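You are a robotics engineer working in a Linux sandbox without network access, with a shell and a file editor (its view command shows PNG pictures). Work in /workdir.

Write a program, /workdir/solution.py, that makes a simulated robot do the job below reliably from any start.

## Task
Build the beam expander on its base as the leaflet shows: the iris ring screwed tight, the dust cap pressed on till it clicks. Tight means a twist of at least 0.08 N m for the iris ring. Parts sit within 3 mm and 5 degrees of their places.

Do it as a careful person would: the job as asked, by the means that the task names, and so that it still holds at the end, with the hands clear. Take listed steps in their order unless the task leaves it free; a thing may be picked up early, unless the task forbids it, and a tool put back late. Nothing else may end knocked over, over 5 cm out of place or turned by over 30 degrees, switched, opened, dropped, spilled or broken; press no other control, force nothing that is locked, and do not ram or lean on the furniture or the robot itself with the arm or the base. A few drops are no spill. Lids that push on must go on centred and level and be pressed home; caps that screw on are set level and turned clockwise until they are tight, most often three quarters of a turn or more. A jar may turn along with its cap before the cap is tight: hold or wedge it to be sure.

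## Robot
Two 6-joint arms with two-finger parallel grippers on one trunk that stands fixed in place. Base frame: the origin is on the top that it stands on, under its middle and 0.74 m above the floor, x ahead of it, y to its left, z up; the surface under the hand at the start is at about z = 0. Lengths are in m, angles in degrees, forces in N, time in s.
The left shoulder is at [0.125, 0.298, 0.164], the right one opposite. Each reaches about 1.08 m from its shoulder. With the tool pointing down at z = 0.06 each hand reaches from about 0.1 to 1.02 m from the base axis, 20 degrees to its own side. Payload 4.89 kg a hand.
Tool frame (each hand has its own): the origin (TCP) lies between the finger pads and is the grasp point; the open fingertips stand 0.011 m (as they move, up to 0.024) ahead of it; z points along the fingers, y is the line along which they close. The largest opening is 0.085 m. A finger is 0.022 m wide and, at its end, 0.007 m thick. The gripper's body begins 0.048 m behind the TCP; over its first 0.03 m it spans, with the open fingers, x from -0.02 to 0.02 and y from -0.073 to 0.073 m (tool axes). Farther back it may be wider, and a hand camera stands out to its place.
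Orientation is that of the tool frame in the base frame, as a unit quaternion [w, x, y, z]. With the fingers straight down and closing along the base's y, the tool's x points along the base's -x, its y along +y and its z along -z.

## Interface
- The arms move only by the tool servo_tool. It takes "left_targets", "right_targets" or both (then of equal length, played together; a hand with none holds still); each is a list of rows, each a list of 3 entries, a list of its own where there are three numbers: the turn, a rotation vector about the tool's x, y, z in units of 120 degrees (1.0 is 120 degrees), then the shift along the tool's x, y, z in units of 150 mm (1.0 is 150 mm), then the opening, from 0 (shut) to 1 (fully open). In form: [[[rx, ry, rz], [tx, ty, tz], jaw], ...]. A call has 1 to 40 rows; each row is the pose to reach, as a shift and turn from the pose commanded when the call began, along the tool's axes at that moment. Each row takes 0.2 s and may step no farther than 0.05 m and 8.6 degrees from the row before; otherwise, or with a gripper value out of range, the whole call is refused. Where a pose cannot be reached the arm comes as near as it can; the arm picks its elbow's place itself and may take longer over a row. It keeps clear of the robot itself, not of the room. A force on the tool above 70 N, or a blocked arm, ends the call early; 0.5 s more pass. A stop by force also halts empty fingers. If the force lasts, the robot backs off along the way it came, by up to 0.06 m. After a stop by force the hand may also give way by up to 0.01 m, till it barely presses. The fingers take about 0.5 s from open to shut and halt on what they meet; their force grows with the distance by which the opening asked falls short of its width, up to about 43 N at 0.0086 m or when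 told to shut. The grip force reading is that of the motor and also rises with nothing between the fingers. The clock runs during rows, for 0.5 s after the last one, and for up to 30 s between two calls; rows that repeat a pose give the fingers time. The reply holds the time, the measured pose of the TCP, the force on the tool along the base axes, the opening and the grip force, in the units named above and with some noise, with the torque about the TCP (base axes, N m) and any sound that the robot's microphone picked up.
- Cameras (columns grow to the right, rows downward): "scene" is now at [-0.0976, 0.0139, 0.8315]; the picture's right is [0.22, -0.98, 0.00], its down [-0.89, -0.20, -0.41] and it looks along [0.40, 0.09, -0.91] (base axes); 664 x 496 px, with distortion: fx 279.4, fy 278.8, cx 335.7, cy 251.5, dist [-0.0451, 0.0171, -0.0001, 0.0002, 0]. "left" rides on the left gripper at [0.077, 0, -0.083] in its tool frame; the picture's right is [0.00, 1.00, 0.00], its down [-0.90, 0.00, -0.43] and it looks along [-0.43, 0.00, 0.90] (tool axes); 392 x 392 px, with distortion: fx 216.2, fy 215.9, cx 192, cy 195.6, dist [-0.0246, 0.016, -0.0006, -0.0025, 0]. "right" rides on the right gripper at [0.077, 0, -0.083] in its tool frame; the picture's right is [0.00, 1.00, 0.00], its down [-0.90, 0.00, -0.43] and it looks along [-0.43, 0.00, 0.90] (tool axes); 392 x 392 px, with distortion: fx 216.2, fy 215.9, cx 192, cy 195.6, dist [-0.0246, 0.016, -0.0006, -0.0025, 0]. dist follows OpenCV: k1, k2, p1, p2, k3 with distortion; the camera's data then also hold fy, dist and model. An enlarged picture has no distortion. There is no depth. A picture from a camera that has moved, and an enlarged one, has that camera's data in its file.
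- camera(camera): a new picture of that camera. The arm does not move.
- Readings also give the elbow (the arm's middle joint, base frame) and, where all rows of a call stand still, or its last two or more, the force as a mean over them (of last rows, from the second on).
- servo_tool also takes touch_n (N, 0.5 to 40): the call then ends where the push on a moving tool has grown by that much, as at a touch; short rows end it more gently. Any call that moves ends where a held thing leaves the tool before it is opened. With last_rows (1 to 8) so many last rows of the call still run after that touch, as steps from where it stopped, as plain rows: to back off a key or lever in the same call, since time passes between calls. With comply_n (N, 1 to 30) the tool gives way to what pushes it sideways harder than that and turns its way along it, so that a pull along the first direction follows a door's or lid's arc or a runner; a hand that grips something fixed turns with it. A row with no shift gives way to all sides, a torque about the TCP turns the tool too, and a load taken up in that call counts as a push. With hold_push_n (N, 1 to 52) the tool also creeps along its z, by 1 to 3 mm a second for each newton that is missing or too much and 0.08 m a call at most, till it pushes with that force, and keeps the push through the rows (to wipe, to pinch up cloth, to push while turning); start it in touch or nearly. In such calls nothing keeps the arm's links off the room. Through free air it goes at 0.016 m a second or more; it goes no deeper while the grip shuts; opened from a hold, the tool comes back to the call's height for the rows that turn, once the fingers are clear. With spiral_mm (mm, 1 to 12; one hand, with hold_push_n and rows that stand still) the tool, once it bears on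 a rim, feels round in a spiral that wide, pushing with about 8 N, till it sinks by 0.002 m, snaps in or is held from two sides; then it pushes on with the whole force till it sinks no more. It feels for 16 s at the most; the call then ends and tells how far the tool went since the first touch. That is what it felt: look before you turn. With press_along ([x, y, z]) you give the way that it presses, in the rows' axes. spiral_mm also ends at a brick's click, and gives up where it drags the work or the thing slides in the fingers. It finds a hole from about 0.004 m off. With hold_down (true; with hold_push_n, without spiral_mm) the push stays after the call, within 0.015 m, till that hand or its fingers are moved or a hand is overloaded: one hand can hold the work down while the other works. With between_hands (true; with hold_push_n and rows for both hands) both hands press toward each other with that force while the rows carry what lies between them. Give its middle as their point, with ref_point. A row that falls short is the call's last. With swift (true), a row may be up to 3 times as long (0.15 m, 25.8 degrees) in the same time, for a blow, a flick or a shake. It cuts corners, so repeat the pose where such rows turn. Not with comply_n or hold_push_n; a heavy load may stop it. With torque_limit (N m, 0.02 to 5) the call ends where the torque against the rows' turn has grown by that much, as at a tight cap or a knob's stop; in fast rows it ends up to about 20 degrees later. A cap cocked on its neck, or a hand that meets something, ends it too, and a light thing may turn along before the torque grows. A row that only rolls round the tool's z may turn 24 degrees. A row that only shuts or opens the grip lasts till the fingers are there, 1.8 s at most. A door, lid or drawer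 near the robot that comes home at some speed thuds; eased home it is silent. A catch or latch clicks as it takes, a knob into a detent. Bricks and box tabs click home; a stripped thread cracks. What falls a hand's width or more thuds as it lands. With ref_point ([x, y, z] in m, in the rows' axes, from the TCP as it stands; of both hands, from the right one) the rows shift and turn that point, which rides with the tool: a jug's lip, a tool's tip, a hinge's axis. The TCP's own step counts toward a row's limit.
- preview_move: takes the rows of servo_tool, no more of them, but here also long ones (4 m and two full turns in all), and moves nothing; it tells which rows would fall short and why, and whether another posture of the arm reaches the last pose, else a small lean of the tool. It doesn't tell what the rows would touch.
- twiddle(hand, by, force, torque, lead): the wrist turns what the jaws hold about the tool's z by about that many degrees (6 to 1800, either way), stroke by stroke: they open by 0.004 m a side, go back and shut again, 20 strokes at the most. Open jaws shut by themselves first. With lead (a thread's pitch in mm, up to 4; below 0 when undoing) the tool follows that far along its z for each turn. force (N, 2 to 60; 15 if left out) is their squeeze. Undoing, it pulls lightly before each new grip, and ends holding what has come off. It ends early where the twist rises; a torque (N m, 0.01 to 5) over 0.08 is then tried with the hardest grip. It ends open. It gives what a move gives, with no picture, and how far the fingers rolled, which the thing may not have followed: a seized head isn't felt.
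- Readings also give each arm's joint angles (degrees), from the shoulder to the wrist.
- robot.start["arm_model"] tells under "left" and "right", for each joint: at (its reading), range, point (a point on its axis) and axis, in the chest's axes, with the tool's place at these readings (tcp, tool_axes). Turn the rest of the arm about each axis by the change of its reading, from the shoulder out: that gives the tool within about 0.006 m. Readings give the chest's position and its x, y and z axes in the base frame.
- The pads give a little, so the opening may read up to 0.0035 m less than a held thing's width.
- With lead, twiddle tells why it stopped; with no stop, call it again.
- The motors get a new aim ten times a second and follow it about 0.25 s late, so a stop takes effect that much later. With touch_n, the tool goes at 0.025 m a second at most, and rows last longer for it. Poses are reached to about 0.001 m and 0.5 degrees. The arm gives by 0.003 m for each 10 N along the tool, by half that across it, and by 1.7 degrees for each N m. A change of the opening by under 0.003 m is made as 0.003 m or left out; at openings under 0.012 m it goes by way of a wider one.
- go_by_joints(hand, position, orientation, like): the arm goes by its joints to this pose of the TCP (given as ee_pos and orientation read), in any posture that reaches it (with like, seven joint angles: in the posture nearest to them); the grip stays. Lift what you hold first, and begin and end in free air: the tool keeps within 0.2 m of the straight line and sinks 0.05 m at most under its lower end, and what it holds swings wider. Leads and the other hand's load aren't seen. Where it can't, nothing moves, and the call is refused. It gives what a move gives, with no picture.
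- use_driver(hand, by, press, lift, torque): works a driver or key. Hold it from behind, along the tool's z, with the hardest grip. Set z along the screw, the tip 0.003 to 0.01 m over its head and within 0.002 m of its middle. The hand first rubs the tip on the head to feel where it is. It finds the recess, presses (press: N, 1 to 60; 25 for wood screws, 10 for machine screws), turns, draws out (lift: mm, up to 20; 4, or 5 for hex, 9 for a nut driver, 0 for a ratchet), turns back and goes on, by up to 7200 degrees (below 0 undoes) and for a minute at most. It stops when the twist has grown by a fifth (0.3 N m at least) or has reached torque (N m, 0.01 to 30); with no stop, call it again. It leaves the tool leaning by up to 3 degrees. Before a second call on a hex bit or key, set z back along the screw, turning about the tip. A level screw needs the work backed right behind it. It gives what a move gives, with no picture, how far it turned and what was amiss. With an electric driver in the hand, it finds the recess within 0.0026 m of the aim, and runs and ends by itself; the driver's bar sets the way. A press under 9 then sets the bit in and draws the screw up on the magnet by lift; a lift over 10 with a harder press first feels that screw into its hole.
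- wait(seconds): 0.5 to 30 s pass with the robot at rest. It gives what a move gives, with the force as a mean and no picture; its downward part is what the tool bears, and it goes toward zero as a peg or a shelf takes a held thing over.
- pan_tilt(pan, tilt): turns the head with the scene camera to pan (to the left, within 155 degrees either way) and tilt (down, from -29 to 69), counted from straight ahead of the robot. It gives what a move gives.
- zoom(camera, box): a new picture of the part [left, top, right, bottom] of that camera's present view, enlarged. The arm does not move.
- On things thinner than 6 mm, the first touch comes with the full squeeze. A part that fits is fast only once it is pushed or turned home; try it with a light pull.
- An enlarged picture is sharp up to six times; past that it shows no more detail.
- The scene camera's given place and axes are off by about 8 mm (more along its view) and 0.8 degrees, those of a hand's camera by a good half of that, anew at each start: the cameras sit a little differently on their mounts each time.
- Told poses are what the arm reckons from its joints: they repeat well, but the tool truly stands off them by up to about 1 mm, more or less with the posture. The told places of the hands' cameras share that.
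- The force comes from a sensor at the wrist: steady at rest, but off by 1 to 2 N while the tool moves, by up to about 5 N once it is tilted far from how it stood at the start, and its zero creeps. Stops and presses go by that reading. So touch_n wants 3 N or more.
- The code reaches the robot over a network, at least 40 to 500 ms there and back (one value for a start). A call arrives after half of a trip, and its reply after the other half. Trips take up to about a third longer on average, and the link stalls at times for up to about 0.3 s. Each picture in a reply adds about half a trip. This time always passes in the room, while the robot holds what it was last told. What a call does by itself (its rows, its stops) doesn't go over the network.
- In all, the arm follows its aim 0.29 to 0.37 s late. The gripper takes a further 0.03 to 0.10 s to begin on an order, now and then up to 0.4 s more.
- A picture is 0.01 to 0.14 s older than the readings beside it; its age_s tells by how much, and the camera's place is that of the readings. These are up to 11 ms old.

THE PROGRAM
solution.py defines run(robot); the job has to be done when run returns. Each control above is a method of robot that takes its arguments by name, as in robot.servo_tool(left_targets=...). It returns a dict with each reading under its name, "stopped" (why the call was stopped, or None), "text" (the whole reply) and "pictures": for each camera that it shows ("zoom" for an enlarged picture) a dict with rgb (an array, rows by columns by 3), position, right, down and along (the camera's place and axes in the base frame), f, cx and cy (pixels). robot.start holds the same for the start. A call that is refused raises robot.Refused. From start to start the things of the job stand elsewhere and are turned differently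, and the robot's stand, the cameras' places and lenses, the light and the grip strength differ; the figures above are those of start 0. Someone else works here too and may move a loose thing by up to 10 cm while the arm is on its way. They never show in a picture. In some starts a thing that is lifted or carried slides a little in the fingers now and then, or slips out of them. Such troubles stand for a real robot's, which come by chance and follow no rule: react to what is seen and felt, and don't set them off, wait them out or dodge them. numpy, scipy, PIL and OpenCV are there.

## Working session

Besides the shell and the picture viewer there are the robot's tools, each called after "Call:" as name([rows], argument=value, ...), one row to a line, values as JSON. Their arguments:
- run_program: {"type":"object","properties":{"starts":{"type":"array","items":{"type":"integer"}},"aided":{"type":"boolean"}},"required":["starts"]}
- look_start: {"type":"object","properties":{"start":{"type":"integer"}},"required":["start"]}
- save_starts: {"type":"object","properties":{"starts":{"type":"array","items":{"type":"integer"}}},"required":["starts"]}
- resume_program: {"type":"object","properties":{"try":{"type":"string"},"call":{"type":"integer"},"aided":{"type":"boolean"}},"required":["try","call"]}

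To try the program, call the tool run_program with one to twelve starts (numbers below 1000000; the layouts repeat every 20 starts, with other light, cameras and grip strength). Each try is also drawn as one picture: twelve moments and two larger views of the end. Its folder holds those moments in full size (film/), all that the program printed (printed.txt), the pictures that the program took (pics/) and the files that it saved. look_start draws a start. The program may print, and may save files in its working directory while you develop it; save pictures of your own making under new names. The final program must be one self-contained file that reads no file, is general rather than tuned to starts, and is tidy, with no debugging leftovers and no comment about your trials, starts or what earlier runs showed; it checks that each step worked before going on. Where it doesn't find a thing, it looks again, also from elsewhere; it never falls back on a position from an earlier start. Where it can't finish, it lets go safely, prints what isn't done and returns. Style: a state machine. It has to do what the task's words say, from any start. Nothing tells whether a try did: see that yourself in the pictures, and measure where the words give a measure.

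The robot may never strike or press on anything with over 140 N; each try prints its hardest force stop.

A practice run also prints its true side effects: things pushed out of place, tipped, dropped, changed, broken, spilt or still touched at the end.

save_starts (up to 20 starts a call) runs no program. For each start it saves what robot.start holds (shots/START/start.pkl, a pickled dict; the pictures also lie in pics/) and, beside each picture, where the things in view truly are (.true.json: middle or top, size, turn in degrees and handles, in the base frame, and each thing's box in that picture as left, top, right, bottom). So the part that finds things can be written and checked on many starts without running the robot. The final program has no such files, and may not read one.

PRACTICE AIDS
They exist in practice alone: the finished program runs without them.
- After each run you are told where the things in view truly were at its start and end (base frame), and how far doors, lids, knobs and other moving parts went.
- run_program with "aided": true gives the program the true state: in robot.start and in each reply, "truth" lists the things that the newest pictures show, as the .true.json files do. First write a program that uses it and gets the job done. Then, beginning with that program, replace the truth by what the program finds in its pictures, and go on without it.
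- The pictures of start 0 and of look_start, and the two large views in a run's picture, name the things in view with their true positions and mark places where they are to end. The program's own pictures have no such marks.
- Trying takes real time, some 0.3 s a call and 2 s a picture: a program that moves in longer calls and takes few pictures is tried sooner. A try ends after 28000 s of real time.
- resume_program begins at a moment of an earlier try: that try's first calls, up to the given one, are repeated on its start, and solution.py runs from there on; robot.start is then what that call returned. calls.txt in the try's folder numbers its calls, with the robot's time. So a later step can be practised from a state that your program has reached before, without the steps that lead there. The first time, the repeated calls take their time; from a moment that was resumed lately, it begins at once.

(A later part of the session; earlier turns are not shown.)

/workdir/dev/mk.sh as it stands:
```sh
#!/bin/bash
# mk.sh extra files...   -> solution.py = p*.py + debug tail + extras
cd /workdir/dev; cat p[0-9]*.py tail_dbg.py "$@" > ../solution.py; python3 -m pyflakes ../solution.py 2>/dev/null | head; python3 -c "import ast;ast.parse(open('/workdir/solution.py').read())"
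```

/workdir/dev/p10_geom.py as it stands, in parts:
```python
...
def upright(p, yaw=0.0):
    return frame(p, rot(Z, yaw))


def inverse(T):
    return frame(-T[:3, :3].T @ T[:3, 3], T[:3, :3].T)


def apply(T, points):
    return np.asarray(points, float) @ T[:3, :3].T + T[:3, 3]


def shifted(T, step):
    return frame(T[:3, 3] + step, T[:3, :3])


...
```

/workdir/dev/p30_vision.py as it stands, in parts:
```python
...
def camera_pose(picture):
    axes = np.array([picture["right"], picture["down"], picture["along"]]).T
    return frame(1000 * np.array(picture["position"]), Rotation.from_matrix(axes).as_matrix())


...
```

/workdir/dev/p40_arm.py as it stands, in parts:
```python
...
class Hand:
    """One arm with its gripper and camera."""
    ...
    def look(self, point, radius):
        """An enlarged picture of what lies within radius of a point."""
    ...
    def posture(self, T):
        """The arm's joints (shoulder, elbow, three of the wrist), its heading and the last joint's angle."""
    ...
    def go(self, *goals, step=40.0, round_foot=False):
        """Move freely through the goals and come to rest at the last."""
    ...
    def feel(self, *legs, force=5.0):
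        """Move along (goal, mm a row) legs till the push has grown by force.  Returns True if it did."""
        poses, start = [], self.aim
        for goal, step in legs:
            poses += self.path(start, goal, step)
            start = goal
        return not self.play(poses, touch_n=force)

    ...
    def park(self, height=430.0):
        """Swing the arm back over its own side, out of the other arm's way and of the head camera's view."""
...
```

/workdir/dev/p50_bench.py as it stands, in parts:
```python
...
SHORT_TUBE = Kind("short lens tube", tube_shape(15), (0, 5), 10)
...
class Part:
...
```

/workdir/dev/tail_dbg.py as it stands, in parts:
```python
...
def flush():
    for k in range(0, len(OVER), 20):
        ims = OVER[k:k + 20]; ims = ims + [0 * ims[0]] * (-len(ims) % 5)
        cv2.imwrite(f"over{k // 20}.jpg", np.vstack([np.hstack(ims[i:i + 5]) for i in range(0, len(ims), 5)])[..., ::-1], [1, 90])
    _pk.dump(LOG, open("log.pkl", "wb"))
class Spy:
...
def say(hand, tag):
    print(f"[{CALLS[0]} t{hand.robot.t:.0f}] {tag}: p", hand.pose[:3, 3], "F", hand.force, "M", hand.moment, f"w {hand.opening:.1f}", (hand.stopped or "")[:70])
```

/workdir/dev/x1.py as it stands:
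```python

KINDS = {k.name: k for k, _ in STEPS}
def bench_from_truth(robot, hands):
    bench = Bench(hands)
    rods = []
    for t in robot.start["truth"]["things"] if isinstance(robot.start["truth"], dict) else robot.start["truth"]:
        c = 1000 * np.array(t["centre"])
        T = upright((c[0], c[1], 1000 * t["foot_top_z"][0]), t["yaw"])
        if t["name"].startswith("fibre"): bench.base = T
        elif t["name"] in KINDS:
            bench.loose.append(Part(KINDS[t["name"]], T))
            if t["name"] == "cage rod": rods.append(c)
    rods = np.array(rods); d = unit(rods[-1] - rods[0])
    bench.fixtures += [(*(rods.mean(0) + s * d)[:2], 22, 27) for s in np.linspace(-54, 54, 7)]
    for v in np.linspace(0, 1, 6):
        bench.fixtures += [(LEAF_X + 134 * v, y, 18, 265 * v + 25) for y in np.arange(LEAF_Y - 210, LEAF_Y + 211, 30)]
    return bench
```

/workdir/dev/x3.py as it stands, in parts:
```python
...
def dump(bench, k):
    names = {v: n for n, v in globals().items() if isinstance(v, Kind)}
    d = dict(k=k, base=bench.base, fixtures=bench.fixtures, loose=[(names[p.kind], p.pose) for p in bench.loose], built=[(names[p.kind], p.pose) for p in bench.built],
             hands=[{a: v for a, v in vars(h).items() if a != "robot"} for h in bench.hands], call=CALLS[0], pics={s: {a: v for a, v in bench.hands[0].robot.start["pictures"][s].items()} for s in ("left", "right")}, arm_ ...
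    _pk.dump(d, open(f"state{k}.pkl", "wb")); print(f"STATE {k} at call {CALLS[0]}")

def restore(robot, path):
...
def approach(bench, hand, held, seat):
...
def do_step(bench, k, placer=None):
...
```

Call:
resume_program(try="019_start18", call=181, aided=true)

```text
start 18: the program crashed; ended at 515 s after 77 calls; force stops 0; side effects: none; picture: runs/020_start18/film.png
truly, at the start (base frame, m): fibre port base middle [0.28, 0.045, 0.027], turned -20.0 degrees; cage rod middle [0.371, 0.257, 0.067], turned -86.0 degrees; cage rod middle [0.373, 0.223, 0.067], turned -86.0 degrees; cage rod middle [0.376, 0.189, 0.067], turned -86.0 degrees; cage rod middle [0.378, 0.156, 0.067], turned -86.0 degrees; green lens cell middle [0.298, -0.24, 0.007], turned -107.0 degrees; red cage plate middle [0.399, -0.074, 0.006], turned 105.0 degrees; gold waveplate cell middle [0.226, -0.156, 0.007], turned -147.0 degrees; long lens tube middle [0.532, -0.21, 0.015], turned 79.0 degrees; blue cage plate middle [0.214, -0.268, 0.006], turned 14.0 degrees; purple lens cell middle [0.326, -0.16, 0.007], turned 30.0 degrees; short lens tube middle [0.301, 0.174, 0.008], turned -66.0 degrees; silver end plate middle [0.174, 0.205, 0.01], turned -124.0 degrees; iris ring middle [0.385, -0.268, 0.011], turned -80.0 degrees; dust cap middle [0.112, 0.009, 0.007], turned 3.0 degrees; expander leaflet middle [0.578, 0.089, 0.133], turned -91.0 degrees
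truly, at the end (base frame, m): fibre port base middle [0.28, 0.045, 0.027], turned -20.0 degrees; cage rod middle [0.3, 0.054, 0.089], turned -124.0 degrees; cage rod middle [0.271, 0.064, 0.089], turned -18.0 degrees; cage rod middle [0.261, 0.036, 0.089], turned -109.0 degrees; cage rod middle [0.29, 0.026, 0.089], turned -109.0 degrees; green lens cell middle [0.28, 0.045, 0.056], turned -65.0 degrees; short lens tube middle [0.283, 0.416, 0.008], turned -109.0 degrees; red cage plate middle [0.28, 0.045, 0.075], turned -20.0 degrees; gold waveplate cell middle [0.281, 0.045, 0.084], turned -110.0 degrees; long lens tube middle [0.281, 0.045, 0.097], turned -170.0 degrees; blue cage plate middle [0.281, 0.045, 0.118], turned -20.0 degrees; purple lens cell middle [0.281, 0.046, 0.126], turned 69.0 degrees; silver end plate middle [0.174, 0.205, 0.01], turned -124.0 degrees; iris ring middle [0.385, -0.268, 0.011], turned -80.0 degrees; dust cap middle [0.112, 0.009, 0.007], turned 3.0 degrees; rod stand middle [0.374, 0.206, 0.013], turned -86.0 degrees
71  0.14 43.11] [ 0.14  0.05 -0.01]
[236 t474] hover: p [282.5  44.7 178.5] F [ 0.6 -0.1 -1.3] M [0.01 0.06 0.  ] w 40.5 
[237 t480] touched True: p [282.3  45.  135.3] F [-0.1  0.5 -0.2] M [-0.07 -0.03  0.  ] w 40.5 stopped in row 27 (left hand): the force on the tool changed by as muc
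  short by [ 0.51  0.44 -0.09]
[238 t481] released: p [282.3  45.  135.3] F [-0.2  0.4 -0.8] M [-0.09 -0.06 -0.01] w 49.3 
  tower moved [0.58 0.41 0.04] -0.16 score 0.78
  true ([0.281, 0.045, 0.118], -20.0, 0, [0.112, 0.124])
STATE 10 at call 240
pick purple lens cell left rating 19.9 yaw -60
  above [ 325.77 -159.74   -0.15] at [ 325.76 -159.77   -0.13] both [ 325.76 -159.74   -0.09] 30.0 true ([0.326, -0.16, 0.007], 30.0, 0, [0.0, 0.014])
[247 t495] grip True: p [ 325.5 -159.9   30.4] F [ 0.3  0.4 -1.5] M [-0.06 -0.01 -0.02] w 25.3 
[248 t497] lifted: p [ 325.8 -160.    55.3] F [ 0.   0.3 -1.9] M [-0.03 -0.03 -0.01] w 25.3 
  in hand: before [ 0.11  0.23 23.89 -0.12 -0.04] after [ 0.02 -0.   24.12 -0.29 -0.17]
place purple lens cell rating 19.6 yaw -20
[250 t502] at tower: p [314.   33.5 189.5] F [ 0.6  0.  -0.9] M [-0.01  0.03 -0.01] w 25.3 
  in hand again [-0.04 -0.02 24.2  -0.2  -0.11]
  tower moved [-0.03 -0.11  0.18] 0.06 score 0.64
  aim error [ 0.04 -0.04  8.49] [ 0.05  0.17 -0.13]
[254 t507] hover: p [280.9  45.4 158.7] F [ 0.6  0.6 -0.8] M [-0.09  0.03 -0.01] w 25.3 
[255 t510] touched True: p [280.9  45.6 149.5] F [1.3 1.1 0.1] M [-0.16  0.14  0.01] w 25.3 stopped in row 12 (left hand): the force on the tool changed by as muc
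  short by [ 0.11  0.21 -0.7 ]
[256 t512] released: p [280.9  45.6 149.5] F [ 1.3  1.2 -0.4] M [-0.17  0.17  0.01] w 33.2 
  tower moved [-0.27  0.11 -0.1 ] -0.01 score 0.67
  true ([0.281, 0.046, 0.126], 69.0, 0, [0.119, 0.133])
STATE 11 at call 258
Traceback (most recent call last):
  File "solution.py", line 1134, in run
    for k in range(8, 13): do_step(bench, k)
                           ~~~~~~~^^^^^^^^^^
  File "solution.py", line 1103, in do_step
    current, part = choose(bench, kind, current)
                    ~~~~~~^^^^^^^^^^^^^^^^^^^^^^
  File "solution.py", line 1098, in choose
    return max(rated, key=lambda e: e[0])[1:]
           ~~~^^^^^^^^^^^^^^^^^^^^^^^^^^^
ValueError: max() iterable argument is empty
```

```bash
cd /workdir/dev; sed -n 1,45p ../runs/020_start18/printed.txt | cut -c1-170 | grep -v "grip True\|lifted\|above"
cat >> x3.py <<'E'

def place_iris(bench, hand, held, seat):
    kind = held.kind
    target, v, screens, poses = approach(bench, hand, held, seat)
    G = target @ inverse(held.pose)
    over = shifted(G, (poses[1][2, 3] - poses[0][2, 3]) * Z)
    hand.go(over)
    t = hand.feel((shifted(G, 9 * Z), 3.0), (shifted(G, -2 * Z), 1.0), force=4); say(hand, f"touch {t}")
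    print("  short by", (hand.pose @ held.pose)[:3, 3] - target[:3, 3], "roll", hand.posture(hand.pose)[2], hand.robot.last[hand.side + "_joint angles"])
    hand.look(apply(target, 0 * Z), 35)
    bench.built.append(Part(kind, upright(seat, 0)))
E
cat > x4.py <<'E'
def run(robot):
    robot = Spy(robot)
    bench, k0 = restore(robot, "/workdir/runs/020_start18/state11.pkl"); hands = bench.hands
    bench.loose.append(Part(SHORT_TUBE, upright((283, 416, 0))))
    try:
        for k in range(11, 13): do_step(bench, k)
        do_step(bench, 13, place_iris)
    except Dropped:
        print([h.text for h in bench.hands if not h.parked])
    finally:
        flush()
E
./mk.sh x1.py x3.py x4.py
```

```text
pick gold waveplate cell right rating 20.0 yaw 33
  in hand: before [ 0.33 -0.04 24.09  0.04 -0.34] after [ 0.4   0.11 24.08  0.27 -0.29]
place gold waveplate cell rating 19.7 yaw 70
[191 t380] at tower: p [292.4  78.5 192.7] F [ 0.3 -0.1  0.1] M [-0.01  0.02  0.01] w 25.3 
  in hand again [ 0.35  0.1  24.14  0.33 -0.21]
  tower moved [-0.   -0.32 -0.07] 0.07 score 0.67
[195 t388] low False: p [280.6  45.6 129.2] F [-0.4 -0.9  1.6] M [0.   0.03 0.05] w 25.3 
[196 t389] rest: p [280.5  45.5 128.8] F [-0.3 -0.8  1.6] M [0.02 0.02 0.04] w 25.3 
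  in hand low [ 0.47  0.1  24.    0.07 -0.31]
  aim error [-0.17 -0.24 18.27] [0.06 0.14 0.29]
[198 t390] released: p [280.5  45.5 128.8] F [0.4 0.2 0.6] M [-0.04  0.04  0.01] w 29.3 
]
right joints allow a turn about the tool's z of: [190.0, -150.0]
chest position: [0.0001, 0.0001, 0.1639]
chest axes: [[1.0, 0.0, 0.0], [0.0, 1.0, 0.0], [0.0, 0.0, 1.0]]
head pan, tilt: [12.7, 62.8]
  tower moved [-0.09 -0.29 -0.42] 0.31 score 0.82
  true ([0.28, 0.045, 0.084], -110.0, 0, [0.077, 0.091])
STATE 8 at call 200
pick long lens tube right rating 9.9 yaw -41
  in hand: before [ 0.05  0.06 23.69 -0.16 -0.3 ] after [ 0.03  0.12 23.79  0.19 -0.34]
place long lens tube rating 19.7 yaw 70
[210 t415] at tower: p [293.   80.6 204.8] F [ 0.6 -0.3  0.4] M [0.03 0.06 0.  ] w 29.9 
  in hand again [ 0.03  0.11 23.8   0.24 -0.32]
  tower moved [0.1  0.03 0.06] 0.01 score 0.84
  aim error [ 0.28  0.33 12.97] [ 0.14  0.09 -0.12]
[214 t422] hover: p [280.8  45.4 140.3] F [ 0.5 -0.3  0.4] M [0.03 0.04 0.01] w 29.9 
[215 t426] touched True: p [281.2  45.5 127.5] F [-0.2  0.3  0.7] M [-0.05 -0.05  0.01] w 29.9 stopped in row 17 (right hand): the force on the tool changed by as mu
  short by [0.68 0.43 0.17]
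[216 t428] released: p [281.2  45.4 127.5] F [ 0.  -0.1  0.3] M [-0.01 -0.02  0.  ] w 38.5 
  tower moved [-0.14  0.04 -0.05] -0.1 score 0.7
  true ([0.281, 0.045, 0.097], -170.0, 0, [0.082, 0.112])
STATE 9 at call 218
pick blue cage plate left rating 15.3 yaw 14
  in hand: before [ 2.12 -0.32 20.93 -0.16  0.09] after [ 1.72 -0.05 21.18 -0.37  0.07]
place blue cage plate rating 19.6 yaw -19
```

Call:
resume_program(try="020_start18", call=258, aided=true)

```text
start 18: the program crashed; ended at 533 s after 4 calls; force stops 0; side effects: none; picture: runs/021_start18/film.png
truly, at the start (base frame, m): fibre port base middle [0.28, 0.045, 0.027], turned -20.0 degrees; cage rod middle [0.371, 0.257, 0.067], turned -86.0 degrees; cage rod middle [0.373, 0.223, 0.067], turned -86.0 degrees; cage rod middle [0.376, 0.189, 0.067], turned -86.0 degrees; cage rod middle [0.378, 0.156, 0.067], turned -86.0 degrees; green lens cell middle [0.298, -0.24, 0.007], turned -107.0 degrees; red cage plate middle [0.399, -0.074, 0.006], turned 105.0 degrees; gold waveplate cell middle [0.226, -0.156, 0.007], turned -147.0 degrees; long lens tube middle [0.532, -0.21, 0.015], turned 79.0 degrees; blue cage plate middle [0.214, -0.268, 0.006], turned 14.0 degrees; purple lens cell middle [0.326, -0.16, 0.007], turned 30.0 degrees; short lens tube middle [0.301, 0.174, 0.008], turned -66.0 degrees; silver end plate middle [0.174, 0.205, 0.01], turned -124.0 degrees; iris ring middle [0.385, -0.268, 0.011], turned -80.0 degrees; dust cap middle [0.112, 0.009, 0.007], turned 3.0 degrees; expander leaflet middle [0.578, 0.089, 0.133], turned -91.0 degrees
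truly, at the end (base frame, m): fibre port base middle [0.28, 0.045, 0.027], turned -20.0 degrees; cage rod middle [0.3, 0.054, 0.089], turned -124.0 degrees; cage rod middle [0.271, 0.064, 0.089], turned -18.0 degrees; cage rod middle [0.261, 0.036, 0.089], turned -109.0 degrees; cage rod middle [0.29, 0.026, 0.089], turned -109.0 degrees; green lens cell middle [0.28, 0.045, 0.056], turned -65.0 degrees; short lens tube middle [0.283, 0.416, 0.008], turned -109.0 degrees; red cage plate middle [0.28, 0.045, 0.075], turned -20.0 degrees; gold waveplate cell middle [0.281, 0.045, 0.084], turned -110.0 degrees; long lens tube middle [0.281, 0.045, 0.097], turned -170.0 degrees; blue cage plate middle [0.281, 0.045, 0.118], turned -20.0 degrees; purple lens cell middle [0.281, 0.046, 0.126], turned 69.0 degrees; silver end plate middle [0.174, 0.205, 0.01], turned -124.0 degrees; iris ring middle [0.385, -0.268, 0.011], turned -80.0 degrees; dust cap middle [0.112, 0.009, 0.007], turned 3.0 degrees
pick short lens tube right rating -19.3 yaw 0
Traceback (most recent call last):
  File "solution.py", line 1145, in run
    for k in range(11, 13): do_step(bench, k)
                            ~~~~~~~^^^^^^^^^^
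  File "solution.py", line 1107, in do_step
    held = pick(bench, current, part); break
  File "solution.py", line 973, in pick
    bench.travel(hand, poses[1])
    ~~~~~~~~~~~~^^^^^^^^^^^^^^^^
  File "solution.py", line 789, in travel
    raise Trouble(f"the {hand.side} arm has no clear way")
<run_path>.Trouble: the right arm has no clear way
```

```bash
cd /workdir/dev; cat > x6.py <<'E'
def run(robot):
    robot = Spy(robot)
    hands = [Hand(robot, "right"), Hand(robot, "left")]
    for h in hands: h.park()
    r = robot.pan_tilt(pan=0, tilt=62)
    whole = robot.camera(camera="scene")
    lens = whole["pictures"]["scene"]
    C = camera_pose(lens)
    P = np.array([[x, y, 0] for x in (-40, 720) for y in (-640, 640)], float)
    q = apply(inverse(C), P); uv = [lens["cx"], lens["cy"]] + lens["f"] * q[:, :2] / q[:, 2:]
    lo, hi = np.maximum(uv.min(0), 0), np.minimum(uv.max(0), lens["rgb"].shape[1::-1])
    size = np.array(lens["rgb"].shape[1::-1]) / 5
    n = np.ceil((hi - lo - 6) / (size - 6)).astype(int)
    tiles = []
    for u in np.linspace(lo[0], hi[0] - size[0], n[0]):
        for v in np.linspace(lo[1], hi[1] - size[1], n[1]):
            tiles.append(robot.zoom(camera="scene", box=[int(u), int(v), int(u + size[0]), int(v + size[1])])["pictures"]["zoom"])
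    _pk.dump(dict(tiles=tiles, whole=lens, truth=whole["truth"]), open("tiles.pkl", "wb"))
    print(n, list(r["pictures"]), C[:3, 3])
E
./mk.sh x6.py
```

```text
(no output)
```

Call:
run_program(starts=[20,21,22,26,29,31,33,35,37,38], aided=true)

```text
start 20: the program ran to its end; ended at 26 s after 19 calls; force stops 0; side effects: none; picture: runs/022_start20/film.png
truly, at the start (base frame, m): fibre port base middle [0.155, 0.068, 0.027], turned -172.0 degrees; cage rod middle [0.384, 0.317, 0.067], turned -123.0 degrees; cage rod middle [0.365, 0.288, 0.067], turned -123.0 degrees; cage rod middle [0.347, 0.26, 0.067], turned -123.0 degrees; cage rod middle [0.328, 0.231, 0.067], turned -123.0 degrees; green lens cell middle [0.247, -0.228, 0.007], turned -37.0 degrees; short lens tube middle [0.247, 0.201, 0.008], turned 76.0 degrees; red cage plate middle [0.333, 0.109, 0.006], turned 96.0 degrees; gold waveplate cell middle [0.239, -0.124, 0.007], turned -30.0 degrees; long lens tube middle [0.264, 0.273, 0.015], turned -9.0 degrees; blue cage plate middle [0.416, -0.229, 0.006], turned 46.0 degrees; purple lens cell middle [0.34, -0.121, 0.007], turned 94.0 degrees; short lens tube middle [0.163, -0.067, 0.008], turned -81.0 degrees; silver end plate middle [0.378, 0.452, 0.01], turned 163.0 degrees; iris ring middle [0.126, -0.159, 0.011], turned -82.0 degrees; dust cap middle [0.342, 0.015, 0.007], turned -131.0 degrees
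truly, at the end (base frame, m): fibre port base middle [0.155, 0.068, 0.027], turned -172.0 degrees; cage rod middle [0.384, 0.317, 0.067], turned -123.0 degrees; cage rod middle [0.365, 0.288, 0.067], turned -123.0 degrees; cage rod middle [0.347, 0.26, 0.067], turned -123.0 degrees; cage rod middle [0.328, 0.231, 0.067], turned -123.0 degrees; green lens cell middle [0.247, -0.228, 0.007], turned -37.0 degrees; short lens tube middle [0.247, 0.201, 0.008], turned 76.0 degrees; red cage plate middle [0.333, 0.109, 0.006], turned 96.0 degrees; gold waveplate cell middle [0.239, -0.124, 0.007], turned -30.0 degrees; long lens tube middle [0.264, 0.273, 0.015], turned -9.0 degrees; blue cage plate middle [0.416, -0.229, 0.006], turned 46.0 degrees; purple lens cell middle [0.34, -0.121, 0.007], turned 94.0 degrees; short lens tube middle [0.163, -0.067, 0.008], turned -81.0 degrees; silver end plate middle [0.378, 0.452, 0.01], turned 163.0 degrees; iris ring middle [0.126, -0.159, 0.011], turned -82.0 degrees; dust cap middle [0.342, 0.015, 0.007], turned -131.0 degrees
[4 3] [] [-90.7   0.1 836. ]

start 21: the program ran to its end; ended at 29 s after 21 calls; force stops 0; side effects: none; picture: runs/022_start21/film.png
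truly, at the start (base frame, m): fibre port base middle [0.183, 0.041, 0.027], turned 24.0 degrees; cage rod middle [0.356, 0.291, 0.067], turned -99.0 degrees; cage rod middle [0.351, 0.257, 0.067], turned -99.0 degrees; cage rod middle [0.345, 0.224, 0.067], turned -99.0 degrees; cage rod middle [0.34, 0.19, 0.067], turned -99.0 degrees; green lens cell middle [0.12, -0.107, 0.007], turned -17.0 degrees; short lens tube middle [0.384, 0.102, 0.008], turned -152.0 degrees; red cage plate middle [0.244, 0.218, 0.006], turned 65.0 degrees; gold waveplate cell middle [0.145, -0.245, 0.007], turned 112.0 degrees; long lens tube middle [0.241, -0.396, 0.015], turned 12.0 degrees; blue cage plate middle [0.332, -0.002, 0.006], turned 162.0 degrees; purple lens cell middle [0.313, -0.168, 0.007], turned -54.0 degrees; short lens tube middle [0.338, -0.081, 0.008], turned 101.0 degrees; silver end plate middle [0.17, 0.236, 0.01], turned 78.0 degrees; iris ring middle [0.44, -0.123, 0.011], turned 101.0 degrees; dust cap middle [0.19, -0.133, 0.007], turned -92.0 degrees
truly, at the end (base frame, m): fibre port base middle [0.183, 0.041, 0.027], turned 24.0 degrees; cage rod middle [0.356, 0.291, 0.067], turned -99.0 degrees; cage rod middle [0.351, 0.257, 0.067], turned -99.0 degrees; cage rod middle [0.345, 0.224, 0.067], turned -99.0 degrees; cage rod middle [0.34, 0.19, 0.067], turned -99.0 degrees; green lens cell middle [0.12, -0.107, 0.007], turned -17.0 degrees; short lens tube middle [0.384, 0.102, 0.008], turned -152.0 degrees; red cage plate middle [0.244, 0.218, 0.006], turned 65.0 degrees; gold waveplate cell middle [0.145, -0.245, 0.007], turned 112.0 degrees; long lens tube middle [0.241, -0.396, 0.015], turned 12.0 degrees; blue cage plate middle [0.332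, -0.002, 0.006], turned 162.0 degrees; purple lens cell middle [0.313, -0.168, 0.007], turned -54.0 degrees; short lens tube middle [0.338, -0.081, 0.008], turned 101.0 degrees; silver end plate middle [0.17, 0.236, 0.01], turned 78.0 degrees; iris ring middle [0.44, -0.123, 0.011], turned 101.0 degrees; dust cap middle [0.19, -0.133, 0.007], turned -92.0 degrees
[5 3] [] [-90.6  -0.1 836.1]

start 22: the program ran to its end; ended at 20 s after 18 calls; force stops 0; side effects: none; picture: runs/022_start22/film.png
truly, at the start (base frame, m): fibre port base middle [0.416, -0.145, 0.027], turned 81.0 degrees; cage rod middle [0.386, 0.218, 0.067], turned -65.0 degrees; cage rod middle [0.4, 0.188, 0.067], turned -65.0 degrees; cage rod middle [0.414, 0.157, 0.067], turned -65.0 degrees; cage rod middle [0.428, 0.126, 0.067], turned -65.0 degrees; green lens cell middle [0.36, 0.008, 0.007], turned 97.0 degrees; short lens tube middle [0.256, -0.176, 0.008], turned -11.0 degrees; red cage plate middle [0.228, -0.074, 0.006], turned -95.0 degrees; gold waveplate cell middle [0.288, 0.102, 0.007], turned 81.0 degrees; long lens tube middle [0.367, -0.287, 0.015], turned 83.0 degrees; blue cage plate middle [0.289, -0.403, 0.006], turned 145.0 degrees; purple lens cell middle [0.205, 0.015, 0.007], turned 155.0 degrees; short lens tube middle [0.146, -0.015, 0.008], turned -59.0 degrees; silver end plate middle [0.265, 0.211, 0.01], turned 42.0 degrees; iris ring middle [0.264, -0.278, 0.011], turned -22.0 degrees; dust cap middle [0.292, -0.045, 0.007], turned 166.0 degrees
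truly, at the end (base frame, m): fibre port base middle [0.416, -0.145, 0.027], turned 81.0 degrees; cage rod middle [0.386, 0.218, 0.067], turned -65.0 degrees; cage rod middle [0.4, 0.188, 0.067], turned -65.0 degrees; cage rod middle [0.414, 0.157, 0.067], turned -65.0 degrees; cage rod middle [0.428, 0.126, 0.067], turned -65.0 degrees; green lens cell middle [0.36, 0.008, 0.007], turned 97.0 degrees; short lens tube middle [0.256, -0.176, 0.008], turned -11.0 degrees; red cage plate middle [0.228, -0.074, 0.006], turned -95.0 degrees; gold waveplate cell middle [0.288, 0.102, 0.007], turned 81.0 degrees; long lens tube middle [0.367, -0.287, 0.015], turned 83.0 degrees; blue cage plate middle [0.289, -0.403, 0.006], turned 145.0 degrees; purple lens cell middle [0.205, 0.015, 0.007], turned 155.0 degrees; short lens tube middle [0.146, -0.015, 0.008], turned -59.0 degrees; silver end plate middle [0.265, 0.211, 0.01], turned 42.0 degrees; iris ring middle [0.264, -0.278, 0.011], turned -22.0 degrees; dust cap middle [0.292, -0.045, 0.007], turned 166.0 degrees
[4 3] [] [-90.7   0.  836.1]

start 26: the program ran to its end; ended at 21 s after 21 calls; force stops 0; side effects: none; picture: runs/022_start26/film.png
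truly, at the start (base frame, m): fibre port base middle [0.357, -0.059, 0.027], turned -164.0 degrees; cage rod middle [0.272, 0.25, 0.067], turned -75.0 degrees; cage rod middle [0.281, 0.217, 0.067], turned -75.0 degrees; cage rod middle [0.29, 0.184, 0.067], turned -75.0 degrees; cage rod middle [0.299, 0.151, 0.067], turned -75.0 degrees; short lens tube middle [0.095, 0.219, 0.008], turned 137.0 degrees; red cage plate middle [0.161, -0.103, 0.006], turned 55.0 degrees; gold waveplate cell middle [0.279, -0.372, 0.007], turned 162.0 degrees; long lens tube middle [0.343, -0.374, 0.015], turned -153.0 degrees; blue cage plate middle [0.177, -0.031, 0.006], turned 15.0 degrees; purple lens cell middle [0.285, -0.242, 0.007], turned -13.0 degrees; short lens tube middle [0.073, -0.07, 0.008], turned -76.0 degrees; silver end plate middle [0.463, 0.249, 0.01], turned -131.0 degrees; iris ring middle [0.33, -0.294, 0.011], turned -15.0 degrees; dust cap middle [0.239, -0.139, 0.007], turned 81.0 degrees; expander leaflet middle [0.555, -0.061, 0.133], turned -87.0 degrees
truly, at the end (base frame, m): fibre port base middle [0.357, -0.059, 0.027], turned -164.0 degrees; cage rod middle [0.272, 0.25, 0.067], turned -75.0 degrees; cage rod middle [0.281, 0.217, 0.067], turned -75.0 degrees; cage rod middle [0.29, 0.184, 0.067], turned -75.0 degrees; cage rod middle [0.299, 0.151, 0.067], turned -75.0 degrees; green lens cell middle [0.152, -0.29, 0.007], turned 77.0 degrees; short lens tube middle [0.095, 0.219, 0.008], turned 137.0 degrees; red cage plate middle [0.161, -0.103, 0.006], turned 55.0 degrees; gold waveplate cell middle [0.279, -0.372, 0.007], turned 162.0 degrees; long lens tube middle [0.343, -0.374, 0.015], turned -153.0 degrees; blue cage plate middle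 [0.177, -0.031, 0.006], turned 15.0 degrees; purple lens cell middle [0.285, -0.242, 0.007], turned -13.0 degrees; short lens tube middle [0.073, -0.07, 0.008], turned -76.0 degrees; silver end plate middle [0.463, 0.249, 0.01], turned -131.0 degrees; iris ring middle [0.33, -0.294, 0.011], turned -15.0 degrees; dust cap middle [0.239, -0.139, 0.007], turned 81.0 degrees
[5 3] [] [-90.6  -0.1 836.2]

start 29: the program ran to its end; ended at 20 s after 18 calls; force stops 0; side effects: none; picture: runs/022_start29/film.png
truly, at the start (base frame, m): fibre port base middle [0.23, 0.086, 0.027], turned -118.0 degrees; cage rod middle [0.361, 0.295, 0.067], turned -75.0 degrees; cage rod middle [0.37, 0.262, 0.067], turned -75.0 degrees; cage rod middle [0.379, 0.229, 0.067], turned -75.0 degrees; cage rod middle [0.388, 0.196, 0.067], turned -75.0 degrees; green lens cell middle [0.439, -0.301, 0.007], turned -108.0 degrees; short lens tube middle [0.343, 0.032, 0.008], turned -10.0 degrees; red cage plate middle [0.14, 0.225, 0.006], turned 118.0 degrees; gold waveplate cell middle [0.304, -0.18, 0.007], turned -180.0 degrees; long lens tube middle [0.213, -0.104, 0.015], turned 24.0 degrees; blue cage plate middle [0.298, -0.106, 0.006], turned 91.0 degrees; purple lens cell middle [0.407, 0.08, 0.007], turned 85.0 degrees; short lens tube middle [0.337, 0.109, 0.008], turned -94.0 degrees; silver end plate middle [0.211, 0.313, 0.01], turned 169.0 degrees; iris ring middle [0.124, -0.184, 0.011], turned -112.0 degrees; dust cap middle [0.442, -0.153, 0.007], turned -110.0 degrees
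truly, at the end (base frame, m): fibre port base middle [0.23, 0.086, 0.027], turned -118.0 degrees; cage rod middle [0.361, 0.295, 0.067], turned -75.0 degrees; cage rod middle [0.37, 0.262, 0.067], turned -75.0 degrees; cage rod middle [0.379, 0.229, 0.067], turned -75.0 degrees; cage rod middle [0.388, 0.196, 0.067], turned -75.0 degrees; green lens cell middle [0.439, -0.301, 0.007], turned -108.0 degrees; short lens tube middle [0.343, 0.032, 0.008], turned -10.0 degrees; red cage plate middle [0.14, 0.225, 0.006], turned 118.0 degrees; gold waveplate cell middle [0.304, -0.18, 0.007], turned -180.0 degrees; long lens tube middle [0.213, -0.104, 0.015], turned 24.0 degrees; blue cage plate middle [0.298, -0.106, 0.006], turned 91.0 degrees; purple lens cell middle [0.407, 0.08, 0.007], turned 85.0 degrees; short lens tube middle [0.337, 0.109, 0.008], turned -94.0 degrees; silver end plate middle [0.211, 0.313, 0.01], turned 169.0 degrees; iris ring middle [0.124, -0.184, 0.011], turned -112.0 degrees; dust cap middle [0.442, -0.153, 0.007], turned -110.0 degrees
[4 3] [] [-90.8   0.1 836. ]

start 31: the program ran to its end; ended at 25 s after 21 calls; force stops 0; side effects: none; picture: runs/022_start31/film.png
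truly, at the start (base frame, m): fibre port base middle [0.226, -0.186, 0.027], turned 174.0 degrees; cage rod middle [0.437, 0.164, 0.067], turned -92.0 degrees; cage rod middle [0.436, 0.13, 0.067], turned -92.0 degrees; cage rod middle [0.434, 0.096, 0.067], turned -92.0 degrees; cage rod middle [0.433, 0.062, 0.067], turned -92.0 degrees; green lens cell middle [0.261, 0.171, 0.007], turned -93.0 degrees; short lens tube middle [0.252, 0.025, 0.008], turned 150.0 degrees; red cage plate middle [0.262, 0.332, 0.006], turned 78.0 degrees; gold waveplate cell middle [0.398, 0.011, 0.007], turned -66.0 degrees; long lens tube middle [0.378, -0.195, 0.015], turned 36.0 degrees; blue cage plate middle [0.183, -0.009, 0.006], turned -15.0 degrees; purple lens cell middle [0.089, -0.174, 0.007], turned -139.0 degrees; short lens tube middle [0.381, 0.216, 0.008], turned -77.0 degrees; silver end plate middle [0.292, -0.081, 0.01], turned -138.0 degrees; dust cap middle [0.384, -0.343, 0.007], turned 60.0 degrees; expander leaflet middle [0.591, 0.023, 0.133], turned -92.0 degrees
truly, at the end (base frame, m): fibre port base middle [0.226, -0.186, 0.027], turned 174.0 degrees; cage rod middle [0.437, 0.164, 0.067], turned -92.0 degrees; cage rod middle [0.436, 0.13, 0.067], turned -92.0 degrees; cage rod middle [0.434, 0.096, 0.067], turned -92.0 degrees; cage rod middle [0.433, 0.062, 0.067], turned -92.0 degrees; green lens cell middle [0.261, 0.171, 0.007], turned -93.0 degrees; short lens tube middle [0.252, 0.025, 0.008], turned 150.0 degrees; red cage plate middle [0.262, 0.332, 0.006], turned 78.0 degrees; gold waveplate cell middle [0.398, 0.011, 0.007], turned -66.0 degrees; long lens tube middle [0.378, -0.195, 0.015], turned 36.0 degrees; blue cage plate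 middle [0.183, -0.009, 0.006], turned -15.0 degrees; purple lens cell middle [0.089, -0.174, 0.007], turned -139.0 degrees; short lens tube middle [0.381, 0.216, 0.008], turned -77.0 degrees; silver end plate middle [0.292, -0.081, 0.01], turned -138.0 degrees; iris ring middle [0.223, -0.447, 0.011], turned 174.0 degrees; dust cap middle [0.384, -0.343, 0.007], turned 60.0 degrees
[5 3] [] [-90.7  -0.1 836. ]

start 33: the program ran to its end; ended at 24 s after 21 calls; force stops 0; side effects: none; picture: runs/022_start33/film.png
truly, at the start (base frame, m): fibre port base middle [0.213, 0.031, 0.027], turned -151.0 degrees; cage rod middle [0.381, 0.255, 0.067], turned -86.0 degrees; cage rod middle [0.383, 0.221, 0.067], turned -86.0 degrees; cage rod middle [0.385, 0.187, 0.067], turned -86.0 degrees; cage rod middle [0.387, 0.153, 0.067], turned -86.0 degrees; green lens cell middle [0.356, -0.212, 0.007], turned 2.0 degrees; short lens tube middle [0.169, 0.176, 0.008], turned 7.0 degrees; red cage plate middle [0.286, 0.162, 0.006], turned 173.0 degrees; gold waveplate cell middle [0.405, -0.166, 0.007], turned -79.0 degrees; long lens tube middle [0.42, -0.108, 0.015], turned -102.0 degrees; blue cage plate middle [0.223, -0.274, 0.006], turned 141.0 degrees; purple lens cell middle [0.314, -0.39, 0.007], turned 39.0 degrees; short lens tube middle [0.116, 0.169, 0.008], turned 32.0 degrees; silver end plate middle [0.271, 0.343, 0.01], turned -147.0 degrees; iris ring middle [0.329, -0.129, 0.011], turned -86.0 degrees; dust cap middle [0.125, -0.1, 0.007], turned -2.0 degrees
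truly, at the end (base frame, m): fibre port base middle [0.213, 0.031, 0.027], turned -151.0 degrees; cage rod middle [0.381, 0.255, 0.067], turned -86.0 degrees; cage rod middle [0.383, 0.221, 0.067], turned -86.0 degrees; cage rod middle [0.385, 0.187, 0.067], turned -86.0 degrees; cage rod middle [0.387, 0.153, 0.067], turned -86.0 degrees; green lens cell middle [0.356, -0.212, 0.007], turned 2.0 degrees; short lens tube middle [0.169, 0.176, 0.008], turned 7.0 degrees; red cage plate middle [0.286, 0.162, 0.006], turned 173.0 degrees; gold waveplate cell middle [0.405, -0.166, 0.007], turned -79.0 degrees; long lens tube middle [0.42, -0.108, 0.015], turned -102.0 degrees; blue cage plate middle [0.223, -0.274, 0.006], turned 141.0 degrees; purple lens cell middle [0.314, -0.39, 0.007], turned 39.0 degrees; short lens tube middle [0.116, 0.169, 0.008], turned 32.0 degrees; silver end plate middle [0.271, 0.343, 0.01], turned -147.0 degrees; iris ring middle [0.329, -0.129, 0.011], turned -86.0 degrees; dust cap middle [0.125, -0.1, 0.007], turned -2.0 degrees
[5 3] [] [-90.9   0.  835.9]

start 35: the program ran to its end; ended at 21 s after 18 calls; force stops 0; side effects: none; picture: runs/022_start35/film.png
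truly, at the start (base frame, m): fibre port base middle [0.127, -0.108, 0.027], turned -54.0 degrees; cage rod middle [0.455, 0.153, 0.067], turned -87.0 degrees; cage rod middle [0.457, 0.119, 0.067], turned -87.0 degrees; cage rod middle [0.459, 0.085, 0.067], turned -87.0 degrees; cage rod middle [0.46, 0.051, 0.067], turned -87.0 degrees; green lens cell middle [0.378, -0.284, 0.007], turned 31.0 degrees; short lens tube middle [0.363, -0.098, 0.008], turned 58.0 degrees; red cage plate middle [0.435, 0.287, 0.006], turned -156.0 degrees; gold waveplate cell middle [0.472, -0.345, 0.007], turned 145.0 degrees; long lens tube middle [0.303, -0.474, 0.015], turned 65.0 degrees; blue cage plate middle [0.44, -0.071, 0.006], turned -168.0 degrees; purple lens cell middle [0.417, -0.409, 0.007], turned 33.0 degrees; short lens tube middle [0.308, 0.207, 0.008], turned -162.0 degrees; silver end plate middle [0.327, 0.063, 0.01], turned 64.0 degrees; iris ring middle [0.411, -0.517, 0.011], turned 118.0 degrees; dust cap middle [0.335, -0.186, 0.007], turned 80.0 degrees
truly, at the end (base frame, m): fibre port base middle [0.127, -0.108, 0.027], turned -54.0 degrees; cage rod middle [0.455, 0.153, 0.067], turned -87.0 degrees; cage rod middle [0.457, 0.119, 0.067], turned -87.0 degrees; cage rod middle [0.459, 0.085, 0.067], turned -87.0 degrees; cage rod middle [0.46, 0.051, 0.067], turned -87.0 degrees; green lens cell middle [0.378, -0.284, 0.007], turned 31.0 degrees; short lens tube middle [0.363, -0.098, 0.008], turned 58.0 degrees; red cage plate middle [0.435, 0.287, 0.006], turned -156.0 degrees; gold waveplate cell middle [0.472, -0.345, 0.007], turned 145.0 degrees; long lens tube middle [0.303, -0.474, 0.015], turned 65.0 degrees; blue cage plate middle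 [0.44, -0.071, 0.006], turned -168.0 degrees; purple lens cell middle [0.417, -0.409, 0.007], turned 33.0 degrees; short lens tube middle [0.308, 0.207, 0.008], turned -162.0 degrees; silver end plate middle [0.327, 0.063, 0.01], turned 64.0 degrees; iris ring middle [0.411, -0.517, 0.011], turned 118.0 degrees; dust cap middle [0.335, -0.186, 0.007], turned 80.0 degrees
[4 3] [] [-90.7   0.1 836.1]

start 37: the program ran to its end; ended at 26 s after 18 calls; force stops 0; side effects: none; picture: runs/022_start37/film.png
truly, at the start (base frame, m): fibre port base middle [0.415, 0.072, 0.027], turned 171.0 degrees; cage rod middle [0.403, 0.307, 0.067], turned -79.0 degrees; cage rod middle [0.409, 0.273, 0.067], turned -79.0 degrees; cage rod middle [0.415, 0.24, 0.067], turned -79.0 degrees; cage rod middle [0.421, 0.206, 0.067], turned -79.0 degrees; green lens cell middle [0.474, -0.026, 0.007], turned 43.0 degrees; short lens tube middle [0.314, 0.122, 0.008], turned -85.0 degrees; red cage plate middle [0.3, 0.305, 0.006], turned -148.0 degrees; gold waveplate cell middle [0.308, -0.262, 0.007], turned -10.0 degrees; long lens tube middle [0.421, -0.041, 0.015], turned -9.0 degrees; blue cage plate middle [0.289, -0.04, 0.006], turned -125.0 degrees; purple lens cell middle [0.119, -0.179, 0.007], turned 20.0 degrees; short lens tube middle [0.183, -0.021, 0.008], turned -128.0 degrees; silver end plate middle [0.228, 0.362, 0.01], turned 41.0 degrees; iris ring middle [0.297, -0.197, 0.011], turned 179.0 degrees; dust cap middle [0.446, -0.119, 0.007], turned -46.0 degrees
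truly, at the end (base frame, m): fibre port base middle [0.415, 0.072, 0.027], turned 171.0 degrees; cage rod middle [0.403, 0.307, 0.067], turned -79.0 degrees; cage rod middle [0.409, 0.273, 0.067], turned -79.0 degrees; cage rod middle [0.415, 0.24, 0.067], turned -79.0 degrees; cage rod middle [0.421, 0.206, 0.067], turned -79.0 degrees; green lens cell middle [0.474, -0.026, 0.007], turned 43.0 degrees; short lens tube middle [0.314, 0.122, 0.008], turned -85.0 degrees; red cage plate middle [0.3, 0.305, 0.006], turned -148.0 degrees; gold waveplate cell middle [0.308, -0.262, 0.007], turned -10.0 degrees; long lens tube middle [0.421, -0.041, 0.015], turned -9.0 degrees; blue cage plate middle [0.289, -0.04, 0.006], turned -125.0 degrees; purple lens cell middle [0.119, -0.179, 0.007], turned 20.0 degrees; short lens tube middle [0.183, -0.021, 0.008], turned -128.0 degrees; silver end plate middle [0.228, 0.362, 0.01], turned 41.0 degrees; iris ring middle [0.297, -0.197, 0.011], turned 179.0 degrees; dust cap middle [0.446, -0.119, 0.007], turned -46.0 degrees
[4 3] [] [-90.8   0.  836. ]

start 38: the program ran to its end; ended at 19 s after 18 calls; force stops 0; side effects: none; picture: runs/022_start38/film.png
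truly, at the start (base frame, m): fibre port base middle [0.28, 0.045, 0.027], turned -20.0 degrees; cage rod middle [0.371, 0.257, 0.067], turned -86.0 degrees; cage rod middle [0.373, 0.223, 0.067], turned -86.0 degrees; cage rod middle [0.376, 0.189, 0.067], turned -86.0 degrees; cage rod middle [0.378, 0.156, 0.067], turned -86.0 degrees; green lens cell middle [0.298, -0.24, 0.007], turned -107.0 degrees; short lens tube middle [0.283, 0.416, 0.008], turned -109.0 degrees; red cage plate middle [0.399, -0.074, 0.006], turned 105.0 degrees; gold waveplate cell middle [0.226, -0.156, 0.007], turned -147.0 degrees; long lens tube middle [0.532, -0.21, 0.015], turned 79.0 degrees; blue cage plate middle [0.214, -0.268, 0.006], turned 14.0 degrees; purple lens cell middle [0.326, -0.16, 0.007], turned 30.0 degrees; short lens tube middle [0.301, 0.174, 0.008], turned -66.0 degrees; silver end plate middle [0.174, 0.205, 0.01], turned -124.0 degrees; iris ring middle [0.385, -0.268, 0.011], turned -80.0 degrees; dust cap middle [0.112, 0.009, 0.007], turned 3.0 degrees
truly, at the end (base frame, m): fibre port base middle [0.28, 0.045, 0.027], turned -20.0 degrees; cage rod middle [0.371, 0.257, 0.067], turned -86.0 degrees; cage rod middle [0.373, 0.223, 0.067], turned -86.0 degrees; cage rod middle [0.376, 0.189, 0.067], turned -86.0 degrees; cage rod middle [0.378, 0.156, 0.067], turned -86.0 degrees; green lens cell middle [0.298, -0.24, 0.007], turned -107.0 degrees; short lens tube middle [0.283, 0.416, 0.008], turned -109.0 degrees; red cage plate middle [0.399, -0.074, 0.006], turned 105.0 degrees; gold waveplate cell middle [0.226, -0.156, 0.007], turned -147.0 degrees; long lens tube middle [0.532, -0.21, 0.015], turned 79.0 degrees; blue cage plate middle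 [0.214, -0.268, 0.006], turned 14.0 degrees; purple lens cell middle [0.326, -0.16, 0.007], turned 30.0 degrees; short lens tube middle [0.301, 0.174, 0.008], turned -66.0 degrees; silver end plate middle [0.174, 0.205, 0.01], turned -124.0 degrees; iris ring middle [0.385, -0.268, 0.011], turned -80.0 degrees; dust cap middle [0.112, 0.009, 0.007], turned 3.0 degrees
[4 3] [] [-90.8   0.  835.9]
```

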